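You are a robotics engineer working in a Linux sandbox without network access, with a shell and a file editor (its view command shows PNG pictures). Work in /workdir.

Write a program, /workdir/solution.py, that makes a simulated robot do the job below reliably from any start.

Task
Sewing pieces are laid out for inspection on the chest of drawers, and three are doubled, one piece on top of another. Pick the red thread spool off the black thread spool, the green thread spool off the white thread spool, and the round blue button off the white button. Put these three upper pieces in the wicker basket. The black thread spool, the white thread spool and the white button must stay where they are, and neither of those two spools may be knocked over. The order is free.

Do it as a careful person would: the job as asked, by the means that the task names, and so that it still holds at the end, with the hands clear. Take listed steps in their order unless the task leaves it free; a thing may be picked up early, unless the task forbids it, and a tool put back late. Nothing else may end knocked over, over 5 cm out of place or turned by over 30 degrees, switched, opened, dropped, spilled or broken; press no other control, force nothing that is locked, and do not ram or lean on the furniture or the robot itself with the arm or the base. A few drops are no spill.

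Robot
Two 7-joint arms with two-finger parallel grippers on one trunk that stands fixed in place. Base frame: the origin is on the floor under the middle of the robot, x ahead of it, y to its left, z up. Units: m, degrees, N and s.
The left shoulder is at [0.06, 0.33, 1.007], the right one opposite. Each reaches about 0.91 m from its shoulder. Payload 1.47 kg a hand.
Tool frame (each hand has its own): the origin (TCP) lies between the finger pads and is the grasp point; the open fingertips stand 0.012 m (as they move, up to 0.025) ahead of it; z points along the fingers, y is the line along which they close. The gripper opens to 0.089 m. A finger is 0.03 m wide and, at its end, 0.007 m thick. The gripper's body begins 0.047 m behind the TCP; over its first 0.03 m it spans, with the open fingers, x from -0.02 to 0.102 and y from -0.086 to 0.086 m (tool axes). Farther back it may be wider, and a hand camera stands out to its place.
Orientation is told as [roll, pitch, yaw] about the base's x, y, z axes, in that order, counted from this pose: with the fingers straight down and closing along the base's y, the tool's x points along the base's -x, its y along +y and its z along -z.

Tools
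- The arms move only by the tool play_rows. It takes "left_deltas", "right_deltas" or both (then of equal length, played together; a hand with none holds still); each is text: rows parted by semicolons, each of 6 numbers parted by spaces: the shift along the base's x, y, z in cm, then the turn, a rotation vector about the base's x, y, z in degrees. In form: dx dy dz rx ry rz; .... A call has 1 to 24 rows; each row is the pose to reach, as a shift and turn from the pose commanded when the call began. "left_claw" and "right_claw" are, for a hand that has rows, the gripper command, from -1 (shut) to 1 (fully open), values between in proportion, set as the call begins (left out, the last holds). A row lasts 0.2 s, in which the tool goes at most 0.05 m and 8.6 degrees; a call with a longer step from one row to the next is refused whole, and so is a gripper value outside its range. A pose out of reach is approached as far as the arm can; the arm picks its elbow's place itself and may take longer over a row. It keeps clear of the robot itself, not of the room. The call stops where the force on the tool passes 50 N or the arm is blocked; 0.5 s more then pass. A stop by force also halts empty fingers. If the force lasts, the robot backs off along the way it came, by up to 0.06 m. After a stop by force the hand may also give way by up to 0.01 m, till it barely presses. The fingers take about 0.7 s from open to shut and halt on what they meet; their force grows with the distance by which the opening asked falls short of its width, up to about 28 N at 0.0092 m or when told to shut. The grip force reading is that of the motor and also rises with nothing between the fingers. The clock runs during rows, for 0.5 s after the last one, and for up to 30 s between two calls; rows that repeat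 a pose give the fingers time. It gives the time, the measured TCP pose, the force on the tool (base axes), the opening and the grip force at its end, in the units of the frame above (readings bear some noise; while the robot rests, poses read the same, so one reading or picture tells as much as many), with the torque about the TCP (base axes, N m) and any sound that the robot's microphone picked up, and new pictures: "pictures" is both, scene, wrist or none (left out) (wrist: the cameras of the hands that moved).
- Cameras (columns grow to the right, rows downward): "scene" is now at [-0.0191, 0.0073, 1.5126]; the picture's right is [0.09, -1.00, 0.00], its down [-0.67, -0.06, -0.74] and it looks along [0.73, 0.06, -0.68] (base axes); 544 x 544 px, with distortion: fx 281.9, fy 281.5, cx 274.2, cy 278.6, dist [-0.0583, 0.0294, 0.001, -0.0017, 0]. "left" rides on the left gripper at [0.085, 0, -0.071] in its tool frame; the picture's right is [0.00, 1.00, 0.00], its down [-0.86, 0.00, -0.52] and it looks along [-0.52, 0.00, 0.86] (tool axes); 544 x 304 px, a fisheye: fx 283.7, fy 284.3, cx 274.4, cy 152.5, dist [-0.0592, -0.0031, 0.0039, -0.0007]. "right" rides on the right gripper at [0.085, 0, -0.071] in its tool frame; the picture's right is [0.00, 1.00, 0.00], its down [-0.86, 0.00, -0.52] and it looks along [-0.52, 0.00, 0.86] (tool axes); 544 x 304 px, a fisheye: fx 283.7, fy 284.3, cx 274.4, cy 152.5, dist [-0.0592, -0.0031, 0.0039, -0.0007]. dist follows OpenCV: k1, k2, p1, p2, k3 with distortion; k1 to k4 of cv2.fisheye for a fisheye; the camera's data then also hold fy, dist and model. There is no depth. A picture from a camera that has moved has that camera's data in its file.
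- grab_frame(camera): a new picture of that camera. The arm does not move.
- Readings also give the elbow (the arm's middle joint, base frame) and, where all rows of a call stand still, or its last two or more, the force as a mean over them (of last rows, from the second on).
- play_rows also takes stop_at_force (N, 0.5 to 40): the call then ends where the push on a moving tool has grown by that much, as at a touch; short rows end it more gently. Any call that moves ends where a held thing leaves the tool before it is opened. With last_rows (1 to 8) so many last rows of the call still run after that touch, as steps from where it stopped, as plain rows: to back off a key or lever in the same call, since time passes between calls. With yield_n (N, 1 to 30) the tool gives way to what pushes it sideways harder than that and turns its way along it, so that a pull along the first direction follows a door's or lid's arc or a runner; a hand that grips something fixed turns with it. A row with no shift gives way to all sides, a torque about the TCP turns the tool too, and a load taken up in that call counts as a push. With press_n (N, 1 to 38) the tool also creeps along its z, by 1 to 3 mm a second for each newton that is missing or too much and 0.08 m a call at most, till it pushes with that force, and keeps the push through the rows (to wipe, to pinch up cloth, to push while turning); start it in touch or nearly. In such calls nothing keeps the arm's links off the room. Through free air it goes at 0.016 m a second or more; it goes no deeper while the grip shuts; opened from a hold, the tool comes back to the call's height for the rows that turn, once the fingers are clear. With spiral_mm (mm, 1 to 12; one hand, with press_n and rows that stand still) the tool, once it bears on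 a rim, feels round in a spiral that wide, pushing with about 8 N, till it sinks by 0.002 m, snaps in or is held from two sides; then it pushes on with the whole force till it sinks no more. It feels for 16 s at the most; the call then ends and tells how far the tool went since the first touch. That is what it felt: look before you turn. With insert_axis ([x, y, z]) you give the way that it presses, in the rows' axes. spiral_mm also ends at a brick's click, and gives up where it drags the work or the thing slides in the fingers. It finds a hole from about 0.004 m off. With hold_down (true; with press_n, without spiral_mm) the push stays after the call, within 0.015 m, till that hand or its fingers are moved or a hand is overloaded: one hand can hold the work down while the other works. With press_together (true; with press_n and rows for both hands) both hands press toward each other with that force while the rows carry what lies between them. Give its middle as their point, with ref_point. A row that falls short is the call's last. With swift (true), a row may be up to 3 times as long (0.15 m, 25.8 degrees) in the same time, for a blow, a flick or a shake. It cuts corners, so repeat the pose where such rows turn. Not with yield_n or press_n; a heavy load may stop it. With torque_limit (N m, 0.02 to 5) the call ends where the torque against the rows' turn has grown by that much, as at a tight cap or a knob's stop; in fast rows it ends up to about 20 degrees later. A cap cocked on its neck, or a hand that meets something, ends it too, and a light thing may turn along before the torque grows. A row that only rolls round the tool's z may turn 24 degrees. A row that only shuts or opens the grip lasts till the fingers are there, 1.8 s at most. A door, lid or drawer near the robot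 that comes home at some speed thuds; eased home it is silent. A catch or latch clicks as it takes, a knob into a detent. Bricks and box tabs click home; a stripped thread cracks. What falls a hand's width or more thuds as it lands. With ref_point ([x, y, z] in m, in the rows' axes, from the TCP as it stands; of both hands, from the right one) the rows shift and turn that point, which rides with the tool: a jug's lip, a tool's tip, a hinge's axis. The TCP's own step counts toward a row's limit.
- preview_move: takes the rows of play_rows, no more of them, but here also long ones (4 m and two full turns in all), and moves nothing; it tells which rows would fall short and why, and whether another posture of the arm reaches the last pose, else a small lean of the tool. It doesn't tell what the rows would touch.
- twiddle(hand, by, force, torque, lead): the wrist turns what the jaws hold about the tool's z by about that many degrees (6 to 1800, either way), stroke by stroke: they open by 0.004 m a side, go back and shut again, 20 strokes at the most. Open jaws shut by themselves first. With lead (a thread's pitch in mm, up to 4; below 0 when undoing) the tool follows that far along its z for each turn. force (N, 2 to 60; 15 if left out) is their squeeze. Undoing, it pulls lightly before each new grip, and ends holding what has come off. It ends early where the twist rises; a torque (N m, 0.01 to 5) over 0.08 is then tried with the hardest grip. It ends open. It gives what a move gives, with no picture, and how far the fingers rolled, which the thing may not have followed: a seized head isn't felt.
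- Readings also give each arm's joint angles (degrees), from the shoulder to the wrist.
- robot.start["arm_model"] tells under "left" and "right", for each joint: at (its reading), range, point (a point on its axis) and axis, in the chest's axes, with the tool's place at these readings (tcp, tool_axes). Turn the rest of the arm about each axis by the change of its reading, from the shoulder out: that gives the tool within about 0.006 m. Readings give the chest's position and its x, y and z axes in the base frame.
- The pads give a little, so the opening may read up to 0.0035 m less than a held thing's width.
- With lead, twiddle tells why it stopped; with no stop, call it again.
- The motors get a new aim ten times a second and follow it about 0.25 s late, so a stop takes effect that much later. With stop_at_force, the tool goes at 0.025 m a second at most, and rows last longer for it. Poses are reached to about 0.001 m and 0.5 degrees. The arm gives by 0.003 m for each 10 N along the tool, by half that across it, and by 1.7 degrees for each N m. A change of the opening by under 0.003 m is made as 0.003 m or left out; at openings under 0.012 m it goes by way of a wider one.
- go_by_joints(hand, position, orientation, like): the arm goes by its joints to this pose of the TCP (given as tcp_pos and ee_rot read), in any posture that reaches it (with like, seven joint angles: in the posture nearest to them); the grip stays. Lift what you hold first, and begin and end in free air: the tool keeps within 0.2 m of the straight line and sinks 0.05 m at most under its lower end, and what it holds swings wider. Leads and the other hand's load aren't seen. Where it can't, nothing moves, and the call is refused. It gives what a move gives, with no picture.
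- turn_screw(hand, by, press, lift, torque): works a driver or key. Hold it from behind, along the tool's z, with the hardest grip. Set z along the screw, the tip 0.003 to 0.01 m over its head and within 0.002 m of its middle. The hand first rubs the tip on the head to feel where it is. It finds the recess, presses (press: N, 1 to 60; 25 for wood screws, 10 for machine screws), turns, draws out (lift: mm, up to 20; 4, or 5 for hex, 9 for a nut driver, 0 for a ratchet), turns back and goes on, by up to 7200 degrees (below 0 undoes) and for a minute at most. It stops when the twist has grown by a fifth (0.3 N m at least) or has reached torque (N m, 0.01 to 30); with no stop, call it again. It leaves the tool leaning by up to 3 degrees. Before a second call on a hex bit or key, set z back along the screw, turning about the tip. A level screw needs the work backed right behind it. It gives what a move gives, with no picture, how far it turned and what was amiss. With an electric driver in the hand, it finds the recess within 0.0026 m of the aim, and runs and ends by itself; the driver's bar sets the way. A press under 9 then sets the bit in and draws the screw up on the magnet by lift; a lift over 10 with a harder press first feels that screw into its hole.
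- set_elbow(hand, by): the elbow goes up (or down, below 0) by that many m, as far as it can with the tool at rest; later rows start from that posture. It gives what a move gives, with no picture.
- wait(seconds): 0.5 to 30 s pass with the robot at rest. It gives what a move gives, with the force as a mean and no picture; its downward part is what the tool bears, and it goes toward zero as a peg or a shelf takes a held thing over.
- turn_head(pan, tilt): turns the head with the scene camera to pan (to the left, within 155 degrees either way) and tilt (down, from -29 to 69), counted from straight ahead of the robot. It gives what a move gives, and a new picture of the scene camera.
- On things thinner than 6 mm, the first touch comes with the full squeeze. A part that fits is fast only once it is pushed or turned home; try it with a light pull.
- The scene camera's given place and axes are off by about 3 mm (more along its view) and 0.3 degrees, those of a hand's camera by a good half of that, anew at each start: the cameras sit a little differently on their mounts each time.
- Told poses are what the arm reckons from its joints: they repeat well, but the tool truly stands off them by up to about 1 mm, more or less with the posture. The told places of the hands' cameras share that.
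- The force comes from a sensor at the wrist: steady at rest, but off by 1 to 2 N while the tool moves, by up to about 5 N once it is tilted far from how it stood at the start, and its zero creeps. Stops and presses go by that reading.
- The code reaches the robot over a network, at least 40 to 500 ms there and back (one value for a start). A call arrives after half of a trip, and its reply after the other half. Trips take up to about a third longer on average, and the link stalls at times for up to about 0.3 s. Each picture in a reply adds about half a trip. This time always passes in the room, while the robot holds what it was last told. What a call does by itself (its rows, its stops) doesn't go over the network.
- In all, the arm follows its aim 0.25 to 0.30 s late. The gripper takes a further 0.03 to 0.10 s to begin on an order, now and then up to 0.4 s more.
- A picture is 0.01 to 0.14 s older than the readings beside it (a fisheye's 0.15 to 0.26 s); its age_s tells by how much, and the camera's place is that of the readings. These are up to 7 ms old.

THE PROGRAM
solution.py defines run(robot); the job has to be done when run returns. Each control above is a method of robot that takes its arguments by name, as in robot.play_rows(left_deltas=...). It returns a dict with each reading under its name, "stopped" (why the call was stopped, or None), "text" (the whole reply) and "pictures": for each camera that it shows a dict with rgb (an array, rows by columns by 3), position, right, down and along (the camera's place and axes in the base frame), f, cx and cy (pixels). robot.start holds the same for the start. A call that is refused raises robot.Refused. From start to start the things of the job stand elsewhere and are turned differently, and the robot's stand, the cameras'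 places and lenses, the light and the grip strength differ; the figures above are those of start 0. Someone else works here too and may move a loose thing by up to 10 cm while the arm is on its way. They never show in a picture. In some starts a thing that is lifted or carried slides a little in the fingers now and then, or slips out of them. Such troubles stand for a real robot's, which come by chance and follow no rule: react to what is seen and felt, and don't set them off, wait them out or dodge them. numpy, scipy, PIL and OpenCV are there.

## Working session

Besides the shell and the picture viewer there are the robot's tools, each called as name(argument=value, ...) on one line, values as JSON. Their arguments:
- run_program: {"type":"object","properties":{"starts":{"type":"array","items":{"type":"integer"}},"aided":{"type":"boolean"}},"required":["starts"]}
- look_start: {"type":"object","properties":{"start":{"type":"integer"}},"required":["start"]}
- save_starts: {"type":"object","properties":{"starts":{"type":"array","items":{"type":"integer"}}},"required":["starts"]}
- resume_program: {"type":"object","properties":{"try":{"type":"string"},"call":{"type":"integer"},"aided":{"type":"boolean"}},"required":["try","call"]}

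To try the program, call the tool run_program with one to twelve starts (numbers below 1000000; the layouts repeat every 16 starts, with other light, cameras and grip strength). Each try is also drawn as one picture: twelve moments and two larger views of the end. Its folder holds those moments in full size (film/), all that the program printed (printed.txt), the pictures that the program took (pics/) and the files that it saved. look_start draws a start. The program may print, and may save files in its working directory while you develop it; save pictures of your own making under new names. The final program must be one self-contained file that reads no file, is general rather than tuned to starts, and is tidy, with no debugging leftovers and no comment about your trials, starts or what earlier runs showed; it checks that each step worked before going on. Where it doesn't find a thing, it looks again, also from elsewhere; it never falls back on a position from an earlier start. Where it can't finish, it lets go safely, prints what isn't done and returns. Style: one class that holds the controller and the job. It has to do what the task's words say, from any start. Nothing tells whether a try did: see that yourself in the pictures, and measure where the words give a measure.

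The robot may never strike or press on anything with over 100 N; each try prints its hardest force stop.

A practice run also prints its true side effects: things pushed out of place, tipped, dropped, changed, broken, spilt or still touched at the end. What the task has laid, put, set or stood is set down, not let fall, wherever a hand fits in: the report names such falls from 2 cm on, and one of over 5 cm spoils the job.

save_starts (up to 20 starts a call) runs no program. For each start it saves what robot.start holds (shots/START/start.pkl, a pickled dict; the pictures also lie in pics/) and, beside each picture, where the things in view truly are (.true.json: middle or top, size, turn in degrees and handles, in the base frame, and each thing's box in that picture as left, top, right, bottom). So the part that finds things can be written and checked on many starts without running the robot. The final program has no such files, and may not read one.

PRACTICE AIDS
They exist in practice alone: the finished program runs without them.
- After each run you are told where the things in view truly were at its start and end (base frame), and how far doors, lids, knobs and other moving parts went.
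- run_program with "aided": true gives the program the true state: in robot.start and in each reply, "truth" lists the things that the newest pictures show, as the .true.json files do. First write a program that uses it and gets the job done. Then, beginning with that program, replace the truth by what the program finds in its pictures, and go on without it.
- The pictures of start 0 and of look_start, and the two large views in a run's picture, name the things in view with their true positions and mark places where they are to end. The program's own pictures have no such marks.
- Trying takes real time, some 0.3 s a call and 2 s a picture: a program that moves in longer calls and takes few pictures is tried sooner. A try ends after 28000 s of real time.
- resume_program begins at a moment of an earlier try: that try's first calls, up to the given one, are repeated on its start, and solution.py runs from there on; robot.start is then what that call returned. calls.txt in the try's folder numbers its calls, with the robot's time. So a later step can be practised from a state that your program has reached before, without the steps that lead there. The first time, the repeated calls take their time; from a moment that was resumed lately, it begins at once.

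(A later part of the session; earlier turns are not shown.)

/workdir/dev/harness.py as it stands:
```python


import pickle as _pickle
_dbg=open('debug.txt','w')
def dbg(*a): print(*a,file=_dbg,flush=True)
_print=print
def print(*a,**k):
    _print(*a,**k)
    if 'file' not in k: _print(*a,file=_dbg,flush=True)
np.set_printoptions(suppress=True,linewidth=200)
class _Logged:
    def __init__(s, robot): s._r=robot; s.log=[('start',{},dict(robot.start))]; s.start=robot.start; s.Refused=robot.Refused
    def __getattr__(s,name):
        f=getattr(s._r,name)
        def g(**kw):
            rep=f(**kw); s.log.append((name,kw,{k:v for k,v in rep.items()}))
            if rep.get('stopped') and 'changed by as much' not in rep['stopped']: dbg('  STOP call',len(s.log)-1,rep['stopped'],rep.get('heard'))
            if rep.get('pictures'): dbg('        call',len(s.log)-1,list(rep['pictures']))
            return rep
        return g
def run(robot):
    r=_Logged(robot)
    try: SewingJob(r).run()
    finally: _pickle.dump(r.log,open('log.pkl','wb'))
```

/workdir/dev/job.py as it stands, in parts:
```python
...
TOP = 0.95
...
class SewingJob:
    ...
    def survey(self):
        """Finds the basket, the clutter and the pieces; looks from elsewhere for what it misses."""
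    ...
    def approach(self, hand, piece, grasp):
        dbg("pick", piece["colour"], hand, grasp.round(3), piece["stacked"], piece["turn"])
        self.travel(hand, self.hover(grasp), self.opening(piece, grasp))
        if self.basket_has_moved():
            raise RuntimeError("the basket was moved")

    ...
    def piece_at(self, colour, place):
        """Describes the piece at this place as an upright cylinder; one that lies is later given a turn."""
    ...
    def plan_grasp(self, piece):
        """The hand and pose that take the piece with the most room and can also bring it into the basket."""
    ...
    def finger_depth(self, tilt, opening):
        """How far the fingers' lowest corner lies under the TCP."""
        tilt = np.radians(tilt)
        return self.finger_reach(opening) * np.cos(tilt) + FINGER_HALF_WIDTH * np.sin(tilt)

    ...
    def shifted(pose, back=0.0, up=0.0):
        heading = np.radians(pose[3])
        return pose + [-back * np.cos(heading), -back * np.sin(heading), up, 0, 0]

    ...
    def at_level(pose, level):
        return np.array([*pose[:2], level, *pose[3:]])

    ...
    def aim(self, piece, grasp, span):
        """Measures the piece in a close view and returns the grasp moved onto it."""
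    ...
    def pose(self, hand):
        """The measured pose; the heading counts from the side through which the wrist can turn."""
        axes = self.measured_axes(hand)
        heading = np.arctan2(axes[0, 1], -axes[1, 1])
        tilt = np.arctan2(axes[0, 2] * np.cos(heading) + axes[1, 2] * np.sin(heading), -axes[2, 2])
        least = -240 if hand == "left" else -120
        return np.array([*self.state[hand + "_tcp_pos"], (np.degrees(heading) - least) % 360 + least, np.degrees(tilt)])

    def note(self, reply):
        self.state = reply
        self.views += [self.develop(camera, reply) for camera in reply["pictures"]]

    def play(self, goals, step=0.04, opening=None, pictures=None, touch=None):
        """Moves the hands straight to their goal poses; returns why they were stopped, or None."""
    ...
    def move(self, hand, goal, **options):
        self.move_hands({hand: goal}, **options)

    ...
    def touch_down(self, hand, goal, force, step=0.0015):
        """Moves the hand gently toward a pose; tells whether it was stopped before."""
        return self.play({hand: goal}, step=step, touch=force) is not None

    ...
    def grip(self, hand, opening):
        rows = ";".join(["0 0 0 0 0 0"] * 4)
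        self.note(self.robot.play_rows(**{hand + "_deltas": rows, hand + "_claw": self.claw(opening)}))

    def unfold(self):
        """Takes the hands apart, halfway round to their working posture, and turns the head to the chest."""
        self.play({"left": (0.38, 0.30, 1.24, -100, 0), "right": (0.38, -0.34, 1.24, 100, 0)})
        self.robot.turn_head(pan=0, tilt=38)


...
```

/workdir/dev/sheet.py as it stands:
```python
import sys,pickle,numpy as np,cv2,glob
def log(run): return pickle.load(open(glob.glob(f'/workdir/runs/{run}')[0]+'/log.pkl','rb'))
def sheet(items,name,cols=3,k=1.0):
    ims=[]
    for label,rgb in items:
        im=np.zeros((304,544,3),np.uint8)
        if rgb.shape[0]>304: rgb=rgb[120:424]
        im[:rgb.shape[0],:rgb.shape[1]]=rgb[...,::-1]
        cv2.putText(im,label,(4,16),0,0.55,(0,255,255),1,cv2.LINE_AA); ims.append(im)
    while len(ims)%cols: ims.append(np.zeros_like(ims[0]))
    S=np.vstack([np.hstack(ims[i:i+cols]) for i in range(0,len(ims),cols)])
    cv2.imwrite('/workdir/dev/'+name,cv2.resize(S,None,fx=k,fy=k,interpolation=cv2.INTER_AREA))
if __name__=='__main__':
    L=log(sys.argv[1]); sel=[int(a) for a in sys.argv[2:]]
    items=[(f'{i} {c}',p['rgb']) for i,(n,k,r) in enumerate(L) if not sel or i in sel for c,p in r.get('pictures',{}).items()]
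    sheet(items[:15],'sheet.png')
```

run_program(starts=[0,1,2,3,4,5], aided=true)

```text
start 0: the program ran to its end; ended at 117 s after 45 calls; force stops 0; side effects: none; picture: runs/008_start0/film.png
truly, at the start (base frame, m): button middle [0.537, -0.15, 0.955], turned 180.0 degrees; peg basket middle [0.641, 0.134, 0.99], turned -94.0 degrees; thread spool middle [0.657, -0.13, 1.014], turned 180.0 degrees; thread spool middle [0.657, -0.23, 1.014], turned 180.0 degrees; thread spool middle [0.657, -0.13, 0.971], turned 180.0 degrees; thread spool middle [0.657, -0.23, 0.971], turned 180.0 degrees; clothes peg middle [0.626, 0.09, 0.963], turned 89.0 degrees; sprung jaw of the clothes peg middle [0.631, 0.169, 0.963], turned to -0.0 degrees (shut 0.0, open 16.0); sprung jaw of the clothes peg middle [0.633, 0.096, 0.963], turned to -0.0 degrees (shut 0.0, open 16.0); broken half button middle [0.559, -0.243, 0.952], turned -150.0 degrees; clothes peg middle [0.638, 0.174, 0.963], turned -94.0 degrees; clothes peg middle [0.644, 0.091, 0.963], turned 85.0 degrees; sprung jaw of the clothes peg middle [0.651, 0.096, 0.963], turned to -0.0 degrees (shut 0.0, open 16.0); clothes peg middle [0.649, 0.174, 0.963], turned 87.0 degrees; sprung jaw of the clothes peg middle [0.656, 0.179, 0.963], turned to -0.0 degrees (shut 0.0, open 16.0); clothes peg middle [0.661, 0.088, 0.963], turned 89.0 degrees
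truly, at the end (base frame, m): peg basket middle [0.641, 0.134, 0.99], turned -94.0 degrees; thread spool middle [0.635, 0.092, 0.989], turned -164.0 degrees; thread spool middle [0.639, 0.178, 0.989], turned -123.0 degrees; thread spool middle [0.657, -0.13, 0.971], turned 180.0 degrees; thread spool middle [0.657, -0.23, 0.971], turned 180.0 degrees; button middle [0.537, -0.15, 0.952], turned 180.0 degrees; lint roller middle [0.577, -0.429, 0.976], turned -80.0 degrees; roll of the lint roller middle [0.586, -0.482, 0.976], turned to -0.0 degrees (shut 0.0, open 360.0); broken half button middle [0.559, -0.243, 0.952], turned -150.0 degrees; sprung jaw of the clothes peg middle [0.588, 0.19, 0.963], turned to -0.0 degrees (shut 0.0, open 16.0); clothes peg middle [0.598, 0.182, 0.963], turned 89.0 degrees; sprung jaw of the clothes peg middle [0.605, 0.187, 0.963], turned to -0.0 degrees (shut 0.0, open 16.0); button middle [0.657, -0.322, 0.952], turned -80.0 degrees; button middle [0.662, -0.352, 0.952], turned -130.0 degrees; sprung jaw of the clothes peg middle [0.614, 0.171, 0.963], turned to -0.0 degrees (shut 0.0, open 16.0); clothes peg middle [0.621, 0.176, 0.963], turned -91.0 degrees
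truly, parts that move: sprung jaw of the clothes peg turns from 0 (shut) to 16 (open) degrees: -0 at the start, -0 to -0 on the way, -0 at the end; sprung jaw of the clothes peg turns from 0 (shut) to 16 (open) degrees: -0 at the start, -0 to -0 on the way, -0 at the end; sprung jaw of the clothes peg turns from 0 (shut) to 16 (open) degrees: -0 at the start, -0 to -0 on the way, -0 at the end; sprung jaw of the clothes peg turns from 0 (shut) to 16 (open) degrees: -0 at the start, -0 to -0 on the way, -0 at the end; roll of the lint roller turns from 0 (shut) to 360 (open) degrees: -0 at the start, -0 to -0 on the way, -0 at the end; sprung jaw of the clothes peg turns from 0 (shut) to 16 (open) degrees: -0 at the start, -0 to -0 on the way, -0 at the end; sprung jaw of the clothes peg turns from 0 (shut) to 16 (open) degrees: -0 at the start, -0 to -0 on the way, -0 at the end; sprung jaw of the clothes peg turns from 0 (shut) to 16 (open) degrees: -0 at the start, -0 to -0 on the way, -0 at the end
Done: all three upper pieces are in the basket.

start 1: the program ran to its end; ended at 111 s after 44 calls; force stops 0; side effects: none; picture: runs/008_start1/film.png
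truly, at the start (base frame, m): button middle [0.57, -0.052, 0.955], turned 180.0 degrees; peg basket middle [0.761, 0.138, 0.99], turned 80.0 degrees; thread spool middle [0.69, -0.032, 1.014], turned 180.0 degrees; thread spool middle [0.69, -0.132, 1.014], turned 180.0 degrees; thread spool middle [0.69, -0.032, 0.971], turned 180.0 degrees; thread spool middle [0.69, -0.132, 0.971], turned 180.0 degrees; broken half button middle [0.592, -0.145, 0.952], turned -150.0 degrees
truly, at the end (base frame, m): button middle [0.793, 0.159, 0.97], turned -160.0 degrees; peg basket middle [0.761, 0.138, 0.99], turned 80.0 degrees; thread spool middle [0.757, 0.138, 0.989], turned -177.0 degrees; thread spool middle [0.785, 0.091, 0.989], turned -177.0 degrees; thread spool middle [0.69, -0.032, 0.971], turned 180.0 degrees; thread spool middle [0.69, -0.132, 0.971], turned -180.0 degrees; button middle [0.57, -0.052, 0.952], turned 180.0 degrees; lint roller middle [0.577, -0.429, 0.976], turned -80.0 degrees; roll of the lint roller middle [0.586, -0.482, 0.976], turned to -0.0 degrees (shut 0.0, open 360.0); broken half button middle [0.592, -0.145, 0.952], turned -150.0 degrees; button middle [0.695, -0.254, 0.952], turned -130.0 degrees; button middle [0.69, -0.224, 0.952], turned -80.0 degrees; clothes peg middle [0.729, 0.184, 0.963], turned -99.0 degrees; thread spool middle [0.79, -0.475, 1.431], turned -60.0 degrees; sprung jaw of the clothes peg middle [0.739, 0.18, 0.963], turned to -0.0 degrees (shut 0.0, open 16.0); clothes peg middle [0.746, 0.185, 0.963], turned -97.0 degrees
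truly, parts that move: roll of the lint roller turns from 0 (shut) to 360 (open) degrees: -0 at the start, -0 to -0 on the way, -0 at the end; sprung jaw of the clothes peg turns from 0 (shut) to 16 (open) degrees: -0 at the start, -0 to -0 on the way, -0 at the end; sprung jaw of the clothes peg turns from 0 (shut) to 16 (open) degrees: -0 at the start, -0 to -0 on the way, -0 at the end; sprung jaw of the clothes peg turns from 0 (shut) to 16 (open) degrees: -0 at the start, -0 to -0 on the way, -0 at the end; sprung jaw of the clothes peg turns from 0 (shut) to 16 (open) degrees: -0 at the start, -0 to -0 on the way, -0 at the end; sprung jaw of the clothes peg turns from 0 (shut) to 16 (open) degrees: -0 at the start, -0 to -0 on the way, -0 at the end; sprung jaw of the clothes peg turns from 0 (shut) to 16 (open) degrees: -0 at the start, -0 to -0 on the way, -0 at the end; top chest drawer slides from 0 (shut) to 343 (open) mm: 0 at the start, 0 to 0 on the way, 0 at the end
Done: all three upper pieces are in the basket.

start 2: the program ran to its end; ended at 188 s after 69 calls; force stops 0; side effects: none; picture: runs/008_start2/film.png
truly, at the start (base frame, m): button middle [0.57, -0.013, 0.955], turned 180.0 degrees; peg basket middle [0.657, 0.157, 0.99], turned 169.0 degrees; thread spool middle [0.69, 0.007, 1.014], turned 180.0 degrees; thread spool middle [0.69, -0.093, 1.014], turned 180.0 degrees; thread spool middle [0.69, 0.007, 0.971], turned 180.0 degrees; thread spool middle [0.69, -0.093, 0.971], turned 180.0 degrees; broken half button middle [0.592, -0.106, 0.952], turned -150.0 degrees; sprung jaw of the clothes peg middle [0.615, 0.118, 0.963], turned to -0.0 degrees (shut 0.0, open 16.0); sprung jaw of the clothes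 peg middle [0.614, 0.135, 0.963], turned to -0.0 degrees (shut 0.0, open 16.0); clothes peg middle [0.61, 0.125, 0.963], turned -11.0 degrees; clothes peg middle [0.61, 0.143, 0.963], turned -8.0 degrees
truly, at the end (base frame, m): button middle [0.589, 0.012, 0.954], turned -171.0 degrees; peg basket middle [0.657, 0.157, 0.99], turned 169.0 degrees; thread spool middle [0.635, 0.163, 0.989], turned 178.0 degrees; thread spool middle [0.687, 0.148, 0.989], turned -153.0 degrees; thread spool middle [0.69, 0.007, 0.971], turned 180.0 degrees; thread spool middle [0.69, -0.093, 0.971], turned 180.0 degrees; button middle [0.579, -0.006, 0.952], turned -178.0 degrees; lint roller middle [0.577, -0.379, 0.976], turned -80.0 degrees; roll of the lint roller middle [0.586, -0.432, 0.976], turned to -0.0 degrees (shut 0.0, open 360.0); sprung jaw of the clothes peg middle [0.62, 0.228, 0.963], turned to -0.0 degrees (shut 0.0, open 16.0); clothes peg middle [0.625, 0.22, 0.963], turned 168.0 degrees; sprung jaw of the clothes peg middle [0.612, 0.212, 0.963], turned to -0.0 degrees (shut 0.0, open 16.0); clothes peg middle [0.617, 0.204, 0.963], turned 170.0 degrees; clothes peg middle [0.618, 0.193, 0.963], turned -12.0 degrees; sprung jaw of the clothes peg middle [0.623, 0.185, 0.963], turned to -0.0 degrees (shut 0.0, open 16.0); clothes peg middle [0.616, 0.177, 0.963], turned -8.0 degrees
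truly, parts that move: sprung jaw of the clothes peg turns from 0 (shut) to 16 (open) degrees: -0 at the start, -0 to -0 on the way, -0 at the end; sprung jaw of the clothes peg turns from 0 (shut) to 16 (open) degrees: -0 at the start, -0 to -0 on the way, -0 at the end; roll of the lint roller turns from 0 (shut) to 360 (open) degrees: -0 at the start, -0 to -0 on the way, -0 at the end; sprung jaw of the clothes peg turns from 0 (shut) to 16 (open) degrees: -0 at the start, -0 to -0 on the way, -0 at the end; sprung jaw of the clothes peg turns from 0 (shut) to 16 (open) degrees: -0 at the start, -0 to -0 on the way, -0 at the end; sprung jaw of the clothes peg turns from 0 (shut) to 16 (open) degrees: -0 at the start, -0 to -0 on the way, -0 at the end; sprung jaw of the clothes peg turns from 0 (shut) to 16 (open) degrees: -0 at the start, -0 to -0 on the way, -0 at the end; sprung jaw of the clothes peg turns from 0 (shut) to 16 (open) degrees: -0 at the start, -0 to -0 on the way, -0 at the end
Setback: the fingers did not close on the blue button
Setback: the fingers met something beside the button
Setback: the fingers met something beside the button
Setback: the fingers met something beside the button
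Setback: the fingers met something beside the button
Setback: the fingers met something beside the button
Not done: the blue button is not seen in the basket.

start 3: the program ran to its end; ended at 113 s after 45 calls; force stops 0; side effects: none; picture: runs/008_start3/film.png
truly, at the start (base frame, m): button middle [0.532, -0.15, 0.955], turned 180.0 degrees; peg basket middle [0.708, 0.105, 0.99], turned 148.0 degrees; thread spool middle [0.652, -0.13, 1.014], turned 180.0 degrees; thread spool middle [0.652, -0.23, 1.014], turned 180.0 degrees; thread spool middle [0.652, -0.13, 0.971], turned 180.0 degrees; thread spool middle [0.652, -0.23, 0.971], turned 180.0 degrees; broken half button middle [0.554, -0.243, 0.952], turned -150.0 degrees; lint roller middle [0.577, -0.429, 0.976], turned -80.0 degrees
truly, at the end (base frame, m): button middle [0.723, 0.127, 0.966], turned -126.0 degrees; peg basket middle [0.708, 0.105, 0.99], turned 148.0 degrees; thread spool middle [0.662, 0.13, 0.989], turned -161.0 degrees; thread spool middle [0.74, 0.084, 0.989], turned -157.0 degrees; thread spool middle [0.652, -0.131, 0.971], turned 180.0 degrees; thread spool middle [0.652, -0.231, 0.971], turned 180.0 degrees; button middle [0.532, -0.15, 0.952], turned 180.0 degrees; lint roller middle [0.577, -0.429, 0.976], turned -80.0 degrees; roll of the lint roller middle [0.586, -0.482, 0.976], turned to -0.0 degrees (shut 0.0, open 360.0); broken half button middle [0.554, -0.243, 0.952], turned -150.0 degrees; button middle [0.657, -0.352, 0.952], turned -130.0 degrees; button middle [0.652, -0.322, 0.952], turned -80.0 degrees; sprung jaw of the clothes peg middle [0.687, 0.173, 0.963], turned to -0.0 degrees (shut 0.0, open 16.0); clothes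 peg middle [0.688, 0.164, 0.963], turned 149.0 degrees; clothes peg middle [0.701, 0.176, 0.963], turned 146.0 degrees; sprung jaw of the clothes peg middle [0.7, 0.185, 0.963], turned to -0.0 degrees (shut 0.0, open 16.0)
truly, parts that move: roll of the lint roller turns from 0 (shut) to 360 (open) degrees: -0 at the start, -0 to -0 on the way, -0 at the end; sprung jaw of the clothes peg turns from 0 (shut) to 16 (open) degrees: -0 at the start, -0 to -0 on the way, -0 at the end; sprung jaw of the clothes peg turns from 0 (shut) to 16 (open) degrees: -0 at the start, -0 to -0 on the way, -0 at the end; sprung jaw of the clothes peg turns from 0 (shut) to 16 (open) degrees: -0 at the start, -0 to -0 on the way, -0 at the end; sprung jaw of the clothes peg turns from 0 (shut) to 16 (open) degrees: -0 at the start, -0 to -0 on the way, -0 at the end; top chest drawer slides from 0 (shut) to 343 (open) mm: 0 at the start, 0 to 0 on the way, 0 at the end; sprung jaw of the clothes peg turns from 0 (shut) to 16 (open) degrees: -0 at the start, -0 to -0 on the way, -0 at the end; sprung jaw of the clothes peg turns from 0 (shut) to 16 (open) degrees: -0 at the start, -0 to -0 on the way, -0 at the end
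Done: all three upper pieces are in the basket.

start 4: the program ran to its end; ended at 118 s after 45 calls; force stops 0; side effects: none; picture: runs/008_start4/film.png
truly, at the start (base frame, m): button middle [0.611, -0.1, 0.955], turned 180.0 degrees; peg basket middle [0.583, 0.148, 0.99], turned -94.0 degrees; thread spool middle [0.731, -0.08, 1.014], turned 180.0 degrees; thread spool middle [0.731, -0.18, 1.014], turned 180.0 degrees; thread spool middle [0.731, -0.08, 0.971], turned 180.0 degrees; thread spool middle [0.731, -0.18, 0.971], turned 180.0 degrees; lint roller middle [0.577, -0.379, 0.976], turned -80.0 degrees; broken half button middle [0.633, -0.193, 0.952], turned -150.0 degrees; clothes peg middle [0.551, 0.105, 0.963], turned 85.0 degrees; sprung jaw of the clothes peg middle [0.559, 0.11, 0.963], turned to -0.0 degrees (shut 0.0, open 16.0); clothes peg middle [0.568, 0.104, 0.963], turned 89.0 degrees; sprung jaw of the clothes peg middle [0.556, 0.185, 0.963], turned to -0.0 degrees (shut 0.0, open 16.0); sprung jaw of the clothes peg middle [0.575, 0.11, 0.963], turned to -0.0 degrees (shut 0.0, open 16.0); clothes peg middle [0.563, 0.19, 0.963], turned -91.0 degrees; sprung jaw of the clothes peg middle [0.573, 0.183, 0.963], turned to -0.0 degrees (shut 0.0, open 16.0); clothes peg middle [0.585, 0.105, 0.963], turned 85.0 degrees
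truly, at the end (base frame, m): button middle [0.583, 0.15, 0.97], turned -161.0 degrees; peg basket middle [0.583, 0.148, 0.99], turned -94.0 degrees; thread spool middle [0.576, 0.106, 0.989], turned -173.0 degrees; thread spool middle [0.583, 0.195, 0.989], turned -178.0 degrees; thread spool middle [0.731, -0.08, 0.971], turned 180.0 degrees; thread spool middle [0.731, -0.18, 0.971], turned -180.0 degrees; button middle [0.611, -0.1, 0.952], turned -180.0 degrees; lint roller middle [0.577, -0.379, 0.976], turned -80.0 degrees; roll of the lint roller middle [0.586, -0.432, 0.976], turned to -0.0 degrees (shut 0.0, open 360.0); clothes peg middle [0.523, 0.199, 0.963], turned 87.0 degrees; sprung jaw of the clothes peg middle [0.53, 0.204, 0.963], turned to -0.0 degrees (shut 0.0, open 16.0); clothes peg middle [0.54, 0.196, 0.963], turned 88.0 degrees; sprung jaw of the clothes peg middle [0.547, 0.202, 0.963], turned to -0.0 degrees (shut 0.0, open 16.0); sprung jaw of the clothes peg middle [0.556, 0.185, 0.963], turned to -0.0 degrees (shut 0.0, open 16.0); clothes peg middle [0.563, 0.19, 0.963], turned -91.0 degrees; sprung jaw of the clothes peg middle [0.573, 0.183, 0.963], turned to -0.0 degrees (shut 0.0, open 16.0)
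truly, parts that move: sprung jaw of the clothes peg turns from 0 (shut) to 16 (open) degrees: -0 at the start, -0 to -0 on the way, -0 at the end; sprung jaw of the clothes peg turns from 0 (shut) to 16 (open) degrees: -0 at the start, -0 to -0 on the way, -0 at the end; sprung jaw of the clothes peg turns from 0 (shut) to 16 (open) degrees: -0 at the start, -0 to -0 on the way, -0 at the end; sprung jaw of the clothes peg turns from 0 (shut) to 16 (open) degrees: -0 at the start, -0 to -0 on the way, -0 at the end; roll of the lint roller turns from 0 (shut) to 360 (open) degrees: -0 at the start, -0 to -0 on the way, -0 at the end; sprung jaw of the clothes peg turns from 0 (shut) to 16 (open) degrees: -0 at the start, -0 to -0 on the way, -0 at the end; sprung jaw of the clothes peg turns from 0 (shut) to 16 (open) degrees: -0 at the start, -0 to -0 on the way, -0 at the end; sprung jaw of the clothes peg turns from 0 (shut) to 16 (open) degrees: -0 at the start, -0 to -0 on the way, -0 at the end
Done: all three upper pieces are in the basket.

start 5: the program ran to its end; ended at 114 s after 45 calls; force stops 0; side effects: none; picture: runs/008_start5/film.png
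truly, at the start (base frame, m): button middle [0.57, -0.043, 0.955], turned 180.0 degrees; peg basket middle [0.689, 0.171, 0.99], turned 150.0 degrees; thread spool middle [0.69, -0.023, 1.014], turned 180.0 degrees; thread spool middle [0.69, -0.123, 1.014], turned 180.0 degrees; thread spool middle [0.69, -0.023, 0.971], turned 180.0 degrees; thread spool middle [0.69, -0.123, 0.971], turned -180.0 degrees; clothes peg middle [0.634, 0.157, 0.963], turned -30.0 degrees; sprung jaw of the clothes peg middle [0.642, 0.164, 0.963], turned to -0.0 degrees (shut 0.0, open 16.0); clothes peg middle [0.64, 0.173, 0.963], turned -27.0 degrees; sprung jaw of the clothes peg middle [0.651, 0.179, 0.963], turned to -0.0 degrees (shut 0.0, open 16.0); clothes peg middle [0.65, 0.188, 0.963], turned -31.0 degrees; sprung jaw of the clothes peg middle [0.658, 0.194, 0.963], turned to -0.0 degrees (shut 0.0, open 16.0); clothes peg middle [0.656, 0.203, 0.963], turned -27.0 degrees; sprung jaw of the clothes peg middle [0.666, 0.209, 0.963], turned to -0.0 degrees (shut 0.0, open 16.0); clothes peg middle [0.667, 0.229, 0.963], turned 151.0 degrees; clothes peg middle [0.664, 0.218, 0.963], turned -31.0 degrees
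truly, at the end (base frame, m): button middle [0.666, 0.186, 0.97], turned -173.0 degrees; peg basket middle [0.689, 0.171, 0.99], turned 150.0 degrees; thread spool middle [0.717, 0.156, 0.989], turned -170.0 degrees; thread spool middle [0.754, 0.169, 0.989], turned -142.0 degrees; thread spool middle [0.69, -0.023, 0.971], turned -180.0 degrees; thread spool middle [0.69, -0.123, 0.971], turned -180.0 degrees; button middle [0.57, -0.043, 0.952], turned -180.0 degrees; lint roller middle [0.577, -0.379, 0.976], turned -80.0 degrees; roll of the lint roller middle [0.586, -0.432, 0.976], turned to -0.0 degrees (shut 0.0, open 360.0); clothes peg middle [0.667, 0.229, 0.963], turned 151.0 degrees; sprung jaw of the clothes peg middle [0.665, 0.238, 0.963], turned to -0.0 degrees (shut 0.0, open 16.0); clothes peg middle [0.679, 0.242, 0.963], turned 149.0 degrees; sprung jaw of the clothes peg middle [0.677, 0.251, 0.963], turned to -0.0 degrees (shut 0.0, open 16.0); sprung jaw of the clothes peg middle [0.666, 0.209, 0.963], turned to -0.0 degrees (shut 0.0, open 16.0); clothes peg middle [0.664, 0.218, 0.963], turned -31.0 degrees; clothes peg middle [0.656, 0.203, 0.963], turned -27.0 degrees
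truly, parts that move: sprung jaw of the clothes peg turns from 0 (shut) to 16 (open) degrees: -0 at the start, -0 to -0 on the way, -0 at the end; sprung jaw of the clothes peg turns from 0 (shut) to 16 (open) degrees: -0 at the start, -0 to -0 on the way, -0 at the end; sprung jaw of the clothes peg turns from 0 (shut) to 16 (open) degrees: -0 at the start, -0 to -0 on the way, -0 at the end; sprung jaw of the clothes peg turns from 0 (shut) to 16 (open) degrees: -0 at the start, -0 to -0 on the way, -0 at the end; roll of the lint roller turns from 0 (shut) to 360 (open) degrees: -0 at the start, -0 to -0 on the way, -0 at the end; sprung jaw of the clothes peg turns from 0 (shut) to 16 (open) degrees: -0 at the start, -0 to -0 on the way, -0 at the end; sprung jaw of the clothes peg turns from 0 (shut) to 16 (open) degrees: -0 at the start, -0 to -0 on the way, -0 at the end; sprung jaw of the clothes peg turns from 0 (shut) to 16 (open) degrees: -0 at the start, -0 to -0 on the way, -0 at the end
Done: all three upper pieces are in the basket.
```

```bash
cd /workdir && cat > dev/calls.py <<'E'
import sys,numpy as np
from sheet import log
L=log(sys.argv[1]); a,b=int(sys.argv[2]),int(sys.argv[3]); hand=sys.argv[4] if len(sys.argv)>4 else 'left'; name=sys.argv[5] if len(sys.argv)>5 else 'button'
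for i in range(a,min(b+1,len(L))):
    n,k,r=L[i]
    if hand+'_tcp_pos' not in r: print(i,n); continue
    T=r.get('truth',[]); T=T['things'] if isinstance(T,dict) else T
    tcp=np.array(r[hand+'_tcp_pos'])
    near=[t['centre'] for t in T if t['name']==name and np.hypot(*(np.array(t['centre'])-tcp)[:2])<0.09]
    print(i,r['time'],r[hand+'_tcp_pos'],r[hand+'_ee_rot'],'w',r[hand+'_gripper_width'],r[hand+'_grasp_force'],'F',r[hand+'_contact_force'],'STOP' if r['stopped'] else '',r.get('heard',''),near)
E
head -30 runs/008_start2/debug.txt; cd dev; python3 calls.py 008_start2 4 12; python3 sheet.py 008_start2 4 5 13 14 15
```

```text
        call 2 ['scene']
        call 3 ['scene', 'right', 'left']
    basket [  0.6592   0.1575 -10.9181] 0.0659 0.065
survey 8.7 [  0.659   0.158 -10.918] {'blue': array([ 0.5693, -0.0121,  0.9562]), 'green': array([ 0.6882, -0.0917,  1.0089]), 'red': array([0.6892, 0.0076, 1.0087])} set()
    left 9.42 [  0.568  -0.011   0.979 -33.9     4.   ]
    right 12.59 [ 0.565 -0.015  0.979 31.982 12.   ]
pick blue left [  0.568  -0.011   0.979 -33.9     4.   ] True None
        call 4 ['right', 'left']
    basket [  0.6551   0.1647 -10.3214] 0.0132 0.104
        call 5 ['scene']
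    basket [  0.6588   0.1573 -11.401 ] 0.0445 0.067
    aim 14.4 [ 0.5713 -0.0116  0.9552] 0.72
        call 6 ['left']
    aim 17.6 [ 0.5728 -0.0121  0.9552] 0.82
touch -0.0008
  STOP call 10 stopped in row 3 (left hand): the held thing left the tool; the commanded pose is now the measured one None
Setback: the fingers did not close on the blue button
        call 13 ['scene', 'right', 'left']
    basket [  0.6588   0.1582 -10.7575] 0.0663 0.059
survey 31.7 [  0.659   0.158 -10.758] {'blue': array([0.5879, 0.0135, 0.9543]), 'green': array([ 0.6888, -0.0919,  1.0087]), 'red': array([0.6899, 0.0082, 1.0087])} set()
    left 27.7 [ 0.585  0.012  0.979 29.043  8.   ]
    right 25.2 [ 0.585  0.012  0.979 33.059  8.   ]
pick blue right [ 0.585  0.012  0.979 33.059  8.   ] True None
        call 14 ['right', 'left']
    basket [  0.6572   0.1593 168.8841] 0.0337 0.055
    aim 37.4 [0.5869 0.0135 0.9552] 0.85
        call 15 ['right']
    aim 40.0 [0.5869 0.013  0.9552] 0.94
touch 0.0031
Setback: the fingers met something beside the button
4 14.4 [0.5673, -0.0115, 1.0881] [0.0, 3.9, 146.3] w 0.0341 0.0 F [-0.2, -0.1, -0.1]   [[0.57, -0.013, 0.955]]
5 grab_frame
6 17.6 [0.5701, -0.0102, 1.0043] [-0.1, 3.8, 145.8] w 0.0341 0.0 F [0.3, -0.2, 0.1]   [[0.57, -0.013, 0.955], [0.57, -0.013, 0.952]]
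7 19.1 [0.5716, -0.0115, 0.9855] [-0.1, 3.8, 146.3] w 0.0341 0.2 F [0.4, 0.0, -0.2]   [[0.57, -0.013, 0.955], [0.57, -0.013, 0.952]]
8 21.9 [0.5713, -0.0108, 0.9748] [0.0, 3.8, 146.3] w 0.0341 0.1 F [-0.1, 0.1, 0.4] STOP  [[0.57, -0.013, 0.955], [0.57, -0.013, 0.952]]
9 23.0 [0.5715, -0.0111, 0.9791] [0.1, 4.5, 145.8] w 0.0341 0.1 F [0.3, -0.3, -0.2]   [[0.57, -0.013, 0.955], [0.57, -0.013, 0.952]]
10 24.7 [0.5719, -0.0108, 0.9817] [0.1, 4.6, 145.8] w 0.0103 0.1 F [-0.2, -0.1, 1.7] STOP  [[0.58, 0.001, 0.955], [0.572, -0.013, 0.953]]
11 26.4 [0.572, -0.0107, 0.9817] [0.1, 4.6, 145.8] w 0.0343 0.0 F [0.2, 0.0, 0.0]   [[0.588, 0.013, 0.954], [0.578, -0.005, 0.952]]
12 28.6 [0.572, -0.0105, 1.0878] [0.1, 4.6, 145.8] w 0.0343 0.1 F [0.2, -0.4, -0.1]   [[0.588, 0.013, 0.954], [0.578, -0.005, 0.952]]
```

View /workdir/dev/sheet.png

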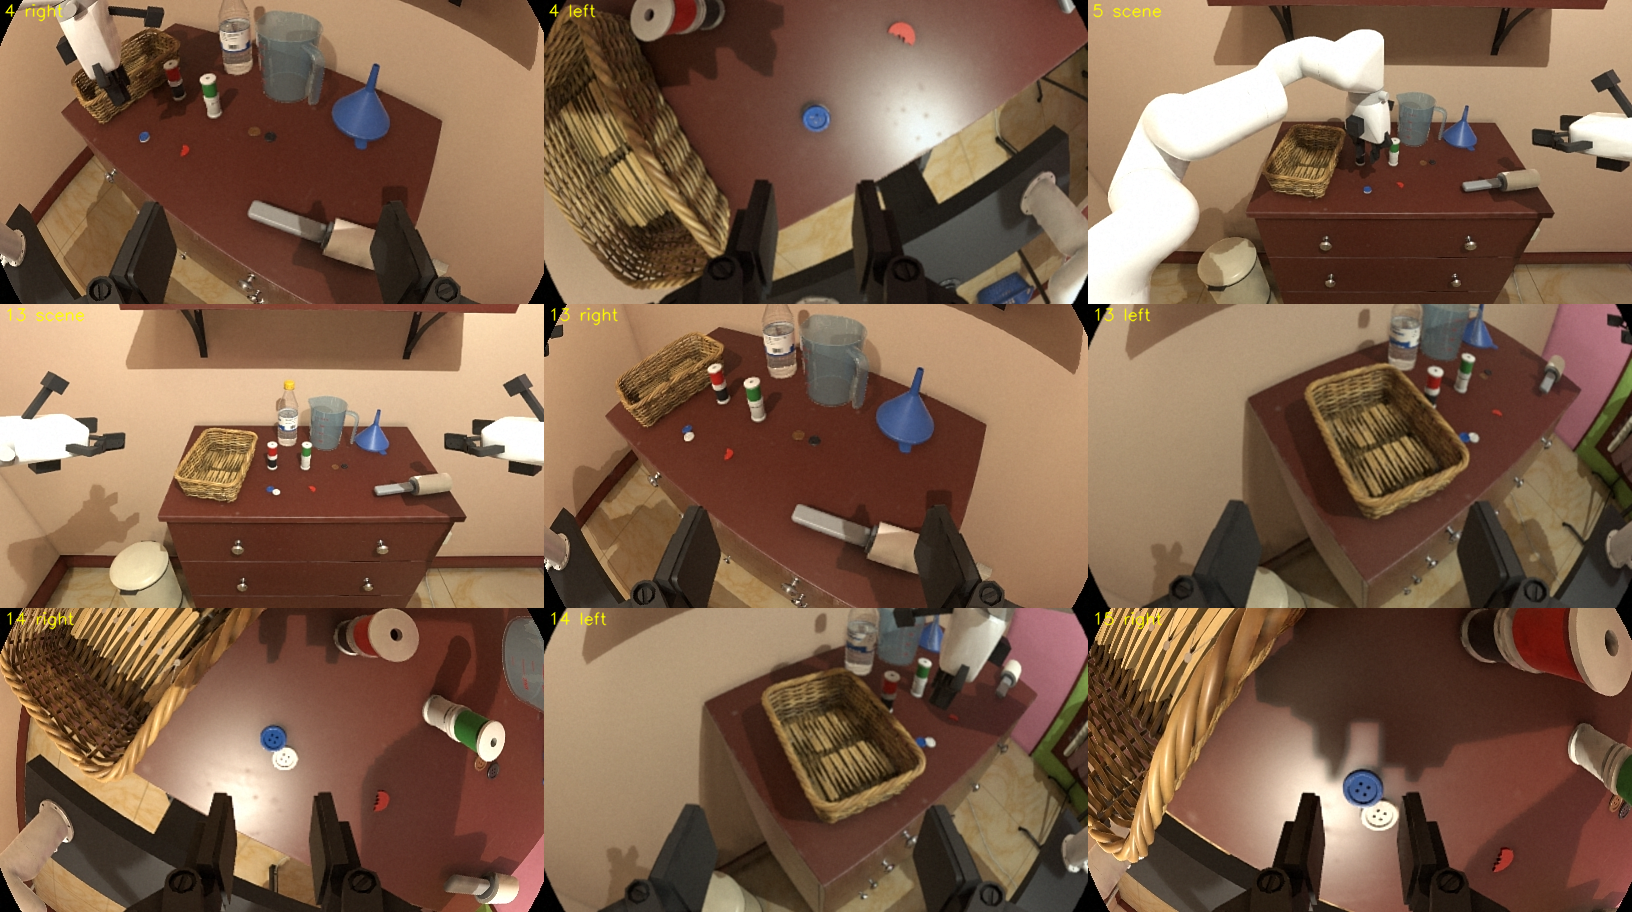

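```bash
cd /workdir && cat > dev/probe_button.py <<'E'

class Probe(SewingJob):
    def buttons(s):
        T=s.state['truth']; T=T['things'] if isinstance(T,dict) else T
        tcp=np.array(s.state[s.h+'_tcp_pos'])
        return sorted([t['centre'] for t in T if t['name']=='button' and np.hypot(*(np.array(t['centre'])-tcp)[:2])<0.05],key=lambda c:-c[2])
    def go(s,g):
        for _ in range(4):
            s.move(s.h,g)
            if abs(s.pose(s.h)[2]-g[2])<0.00015: break
    def run(s):
        s.unfold(); s.survey()
        piece=s.piece_at('blue',s.places['blue']); hand,grasp=s.plan_grasp(piece); s.h=hand
        s.approach(hand,piece,grasp); grasp=s.aim(piece,grasp,0.018)
        s.move(hand,s.shifted(grasp,up=0.025),step=0.02,pictures='wrist'); grasp=s.aim(piece,grasp,0.008)
        expected=TOP+s.finger_depth(grasp[4],0.034)
        offs=[]
        for k in range(3):
            s.move(hand,s.at_level(grasp,expected+0.006),step=0.01)
            s.touch_down(hand,s.at_level(grasp,expected-0.005),2.5)
            p=s.pose(hand); offs.append(p[2]-TOP-s.finger_depth(p[4],0.034))
        print('tilt',grasp[4],'touch',np.round(offs,4)*1000,'aim',piece['middle'].round(4),s.buttons())
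        off=np.mean(offs)
        for d in [-0.6,-0.9,-1.2,-1.5,-1.8,-2.1,-2.4,-0.3,0,0.3,0.6,0.9,1.2]:
            g=s.shifted(grasp,up=off+d/1000); s.go(g); z0=s.pose(hand)[2]
            s.grip(hand,0.010); st=s.state
            line=f"d {d:+.1f} real {1000*(z0-grasp[2]-off):+.2f} w {st[hand+'_gripper_width']} f {st[hand+'_grasp_force']} dz {1000*(s.pose(hand)[2]-z0):+.1f} Fz {st[hand+'_contact_force'][2]}"
            if st[hand+'_gripper_width']<0.015: print(line,'LOST',s.buttons()); break
            s.play({hand:s.shifted(g,up=0.012)},step=0.005); s.note(s.robot.wait(seconds=1.5))
            b=s.buttons(); print(line,'->',s.state[hand+'_gripper_width'],[c[2] for c in b],b[0][:2])
            if s.state[hand+'_gripper_width']<0.015: break
            s.play({hand:s.shifted(g,up=0.0003)},step=0.004); s.grip(hand,0.034)
def run(robot): Probe(robot).run()
E
cat dev/job.py dev/harness.py dev/probe_button.py > solution.py
```

```text
(no output)
```

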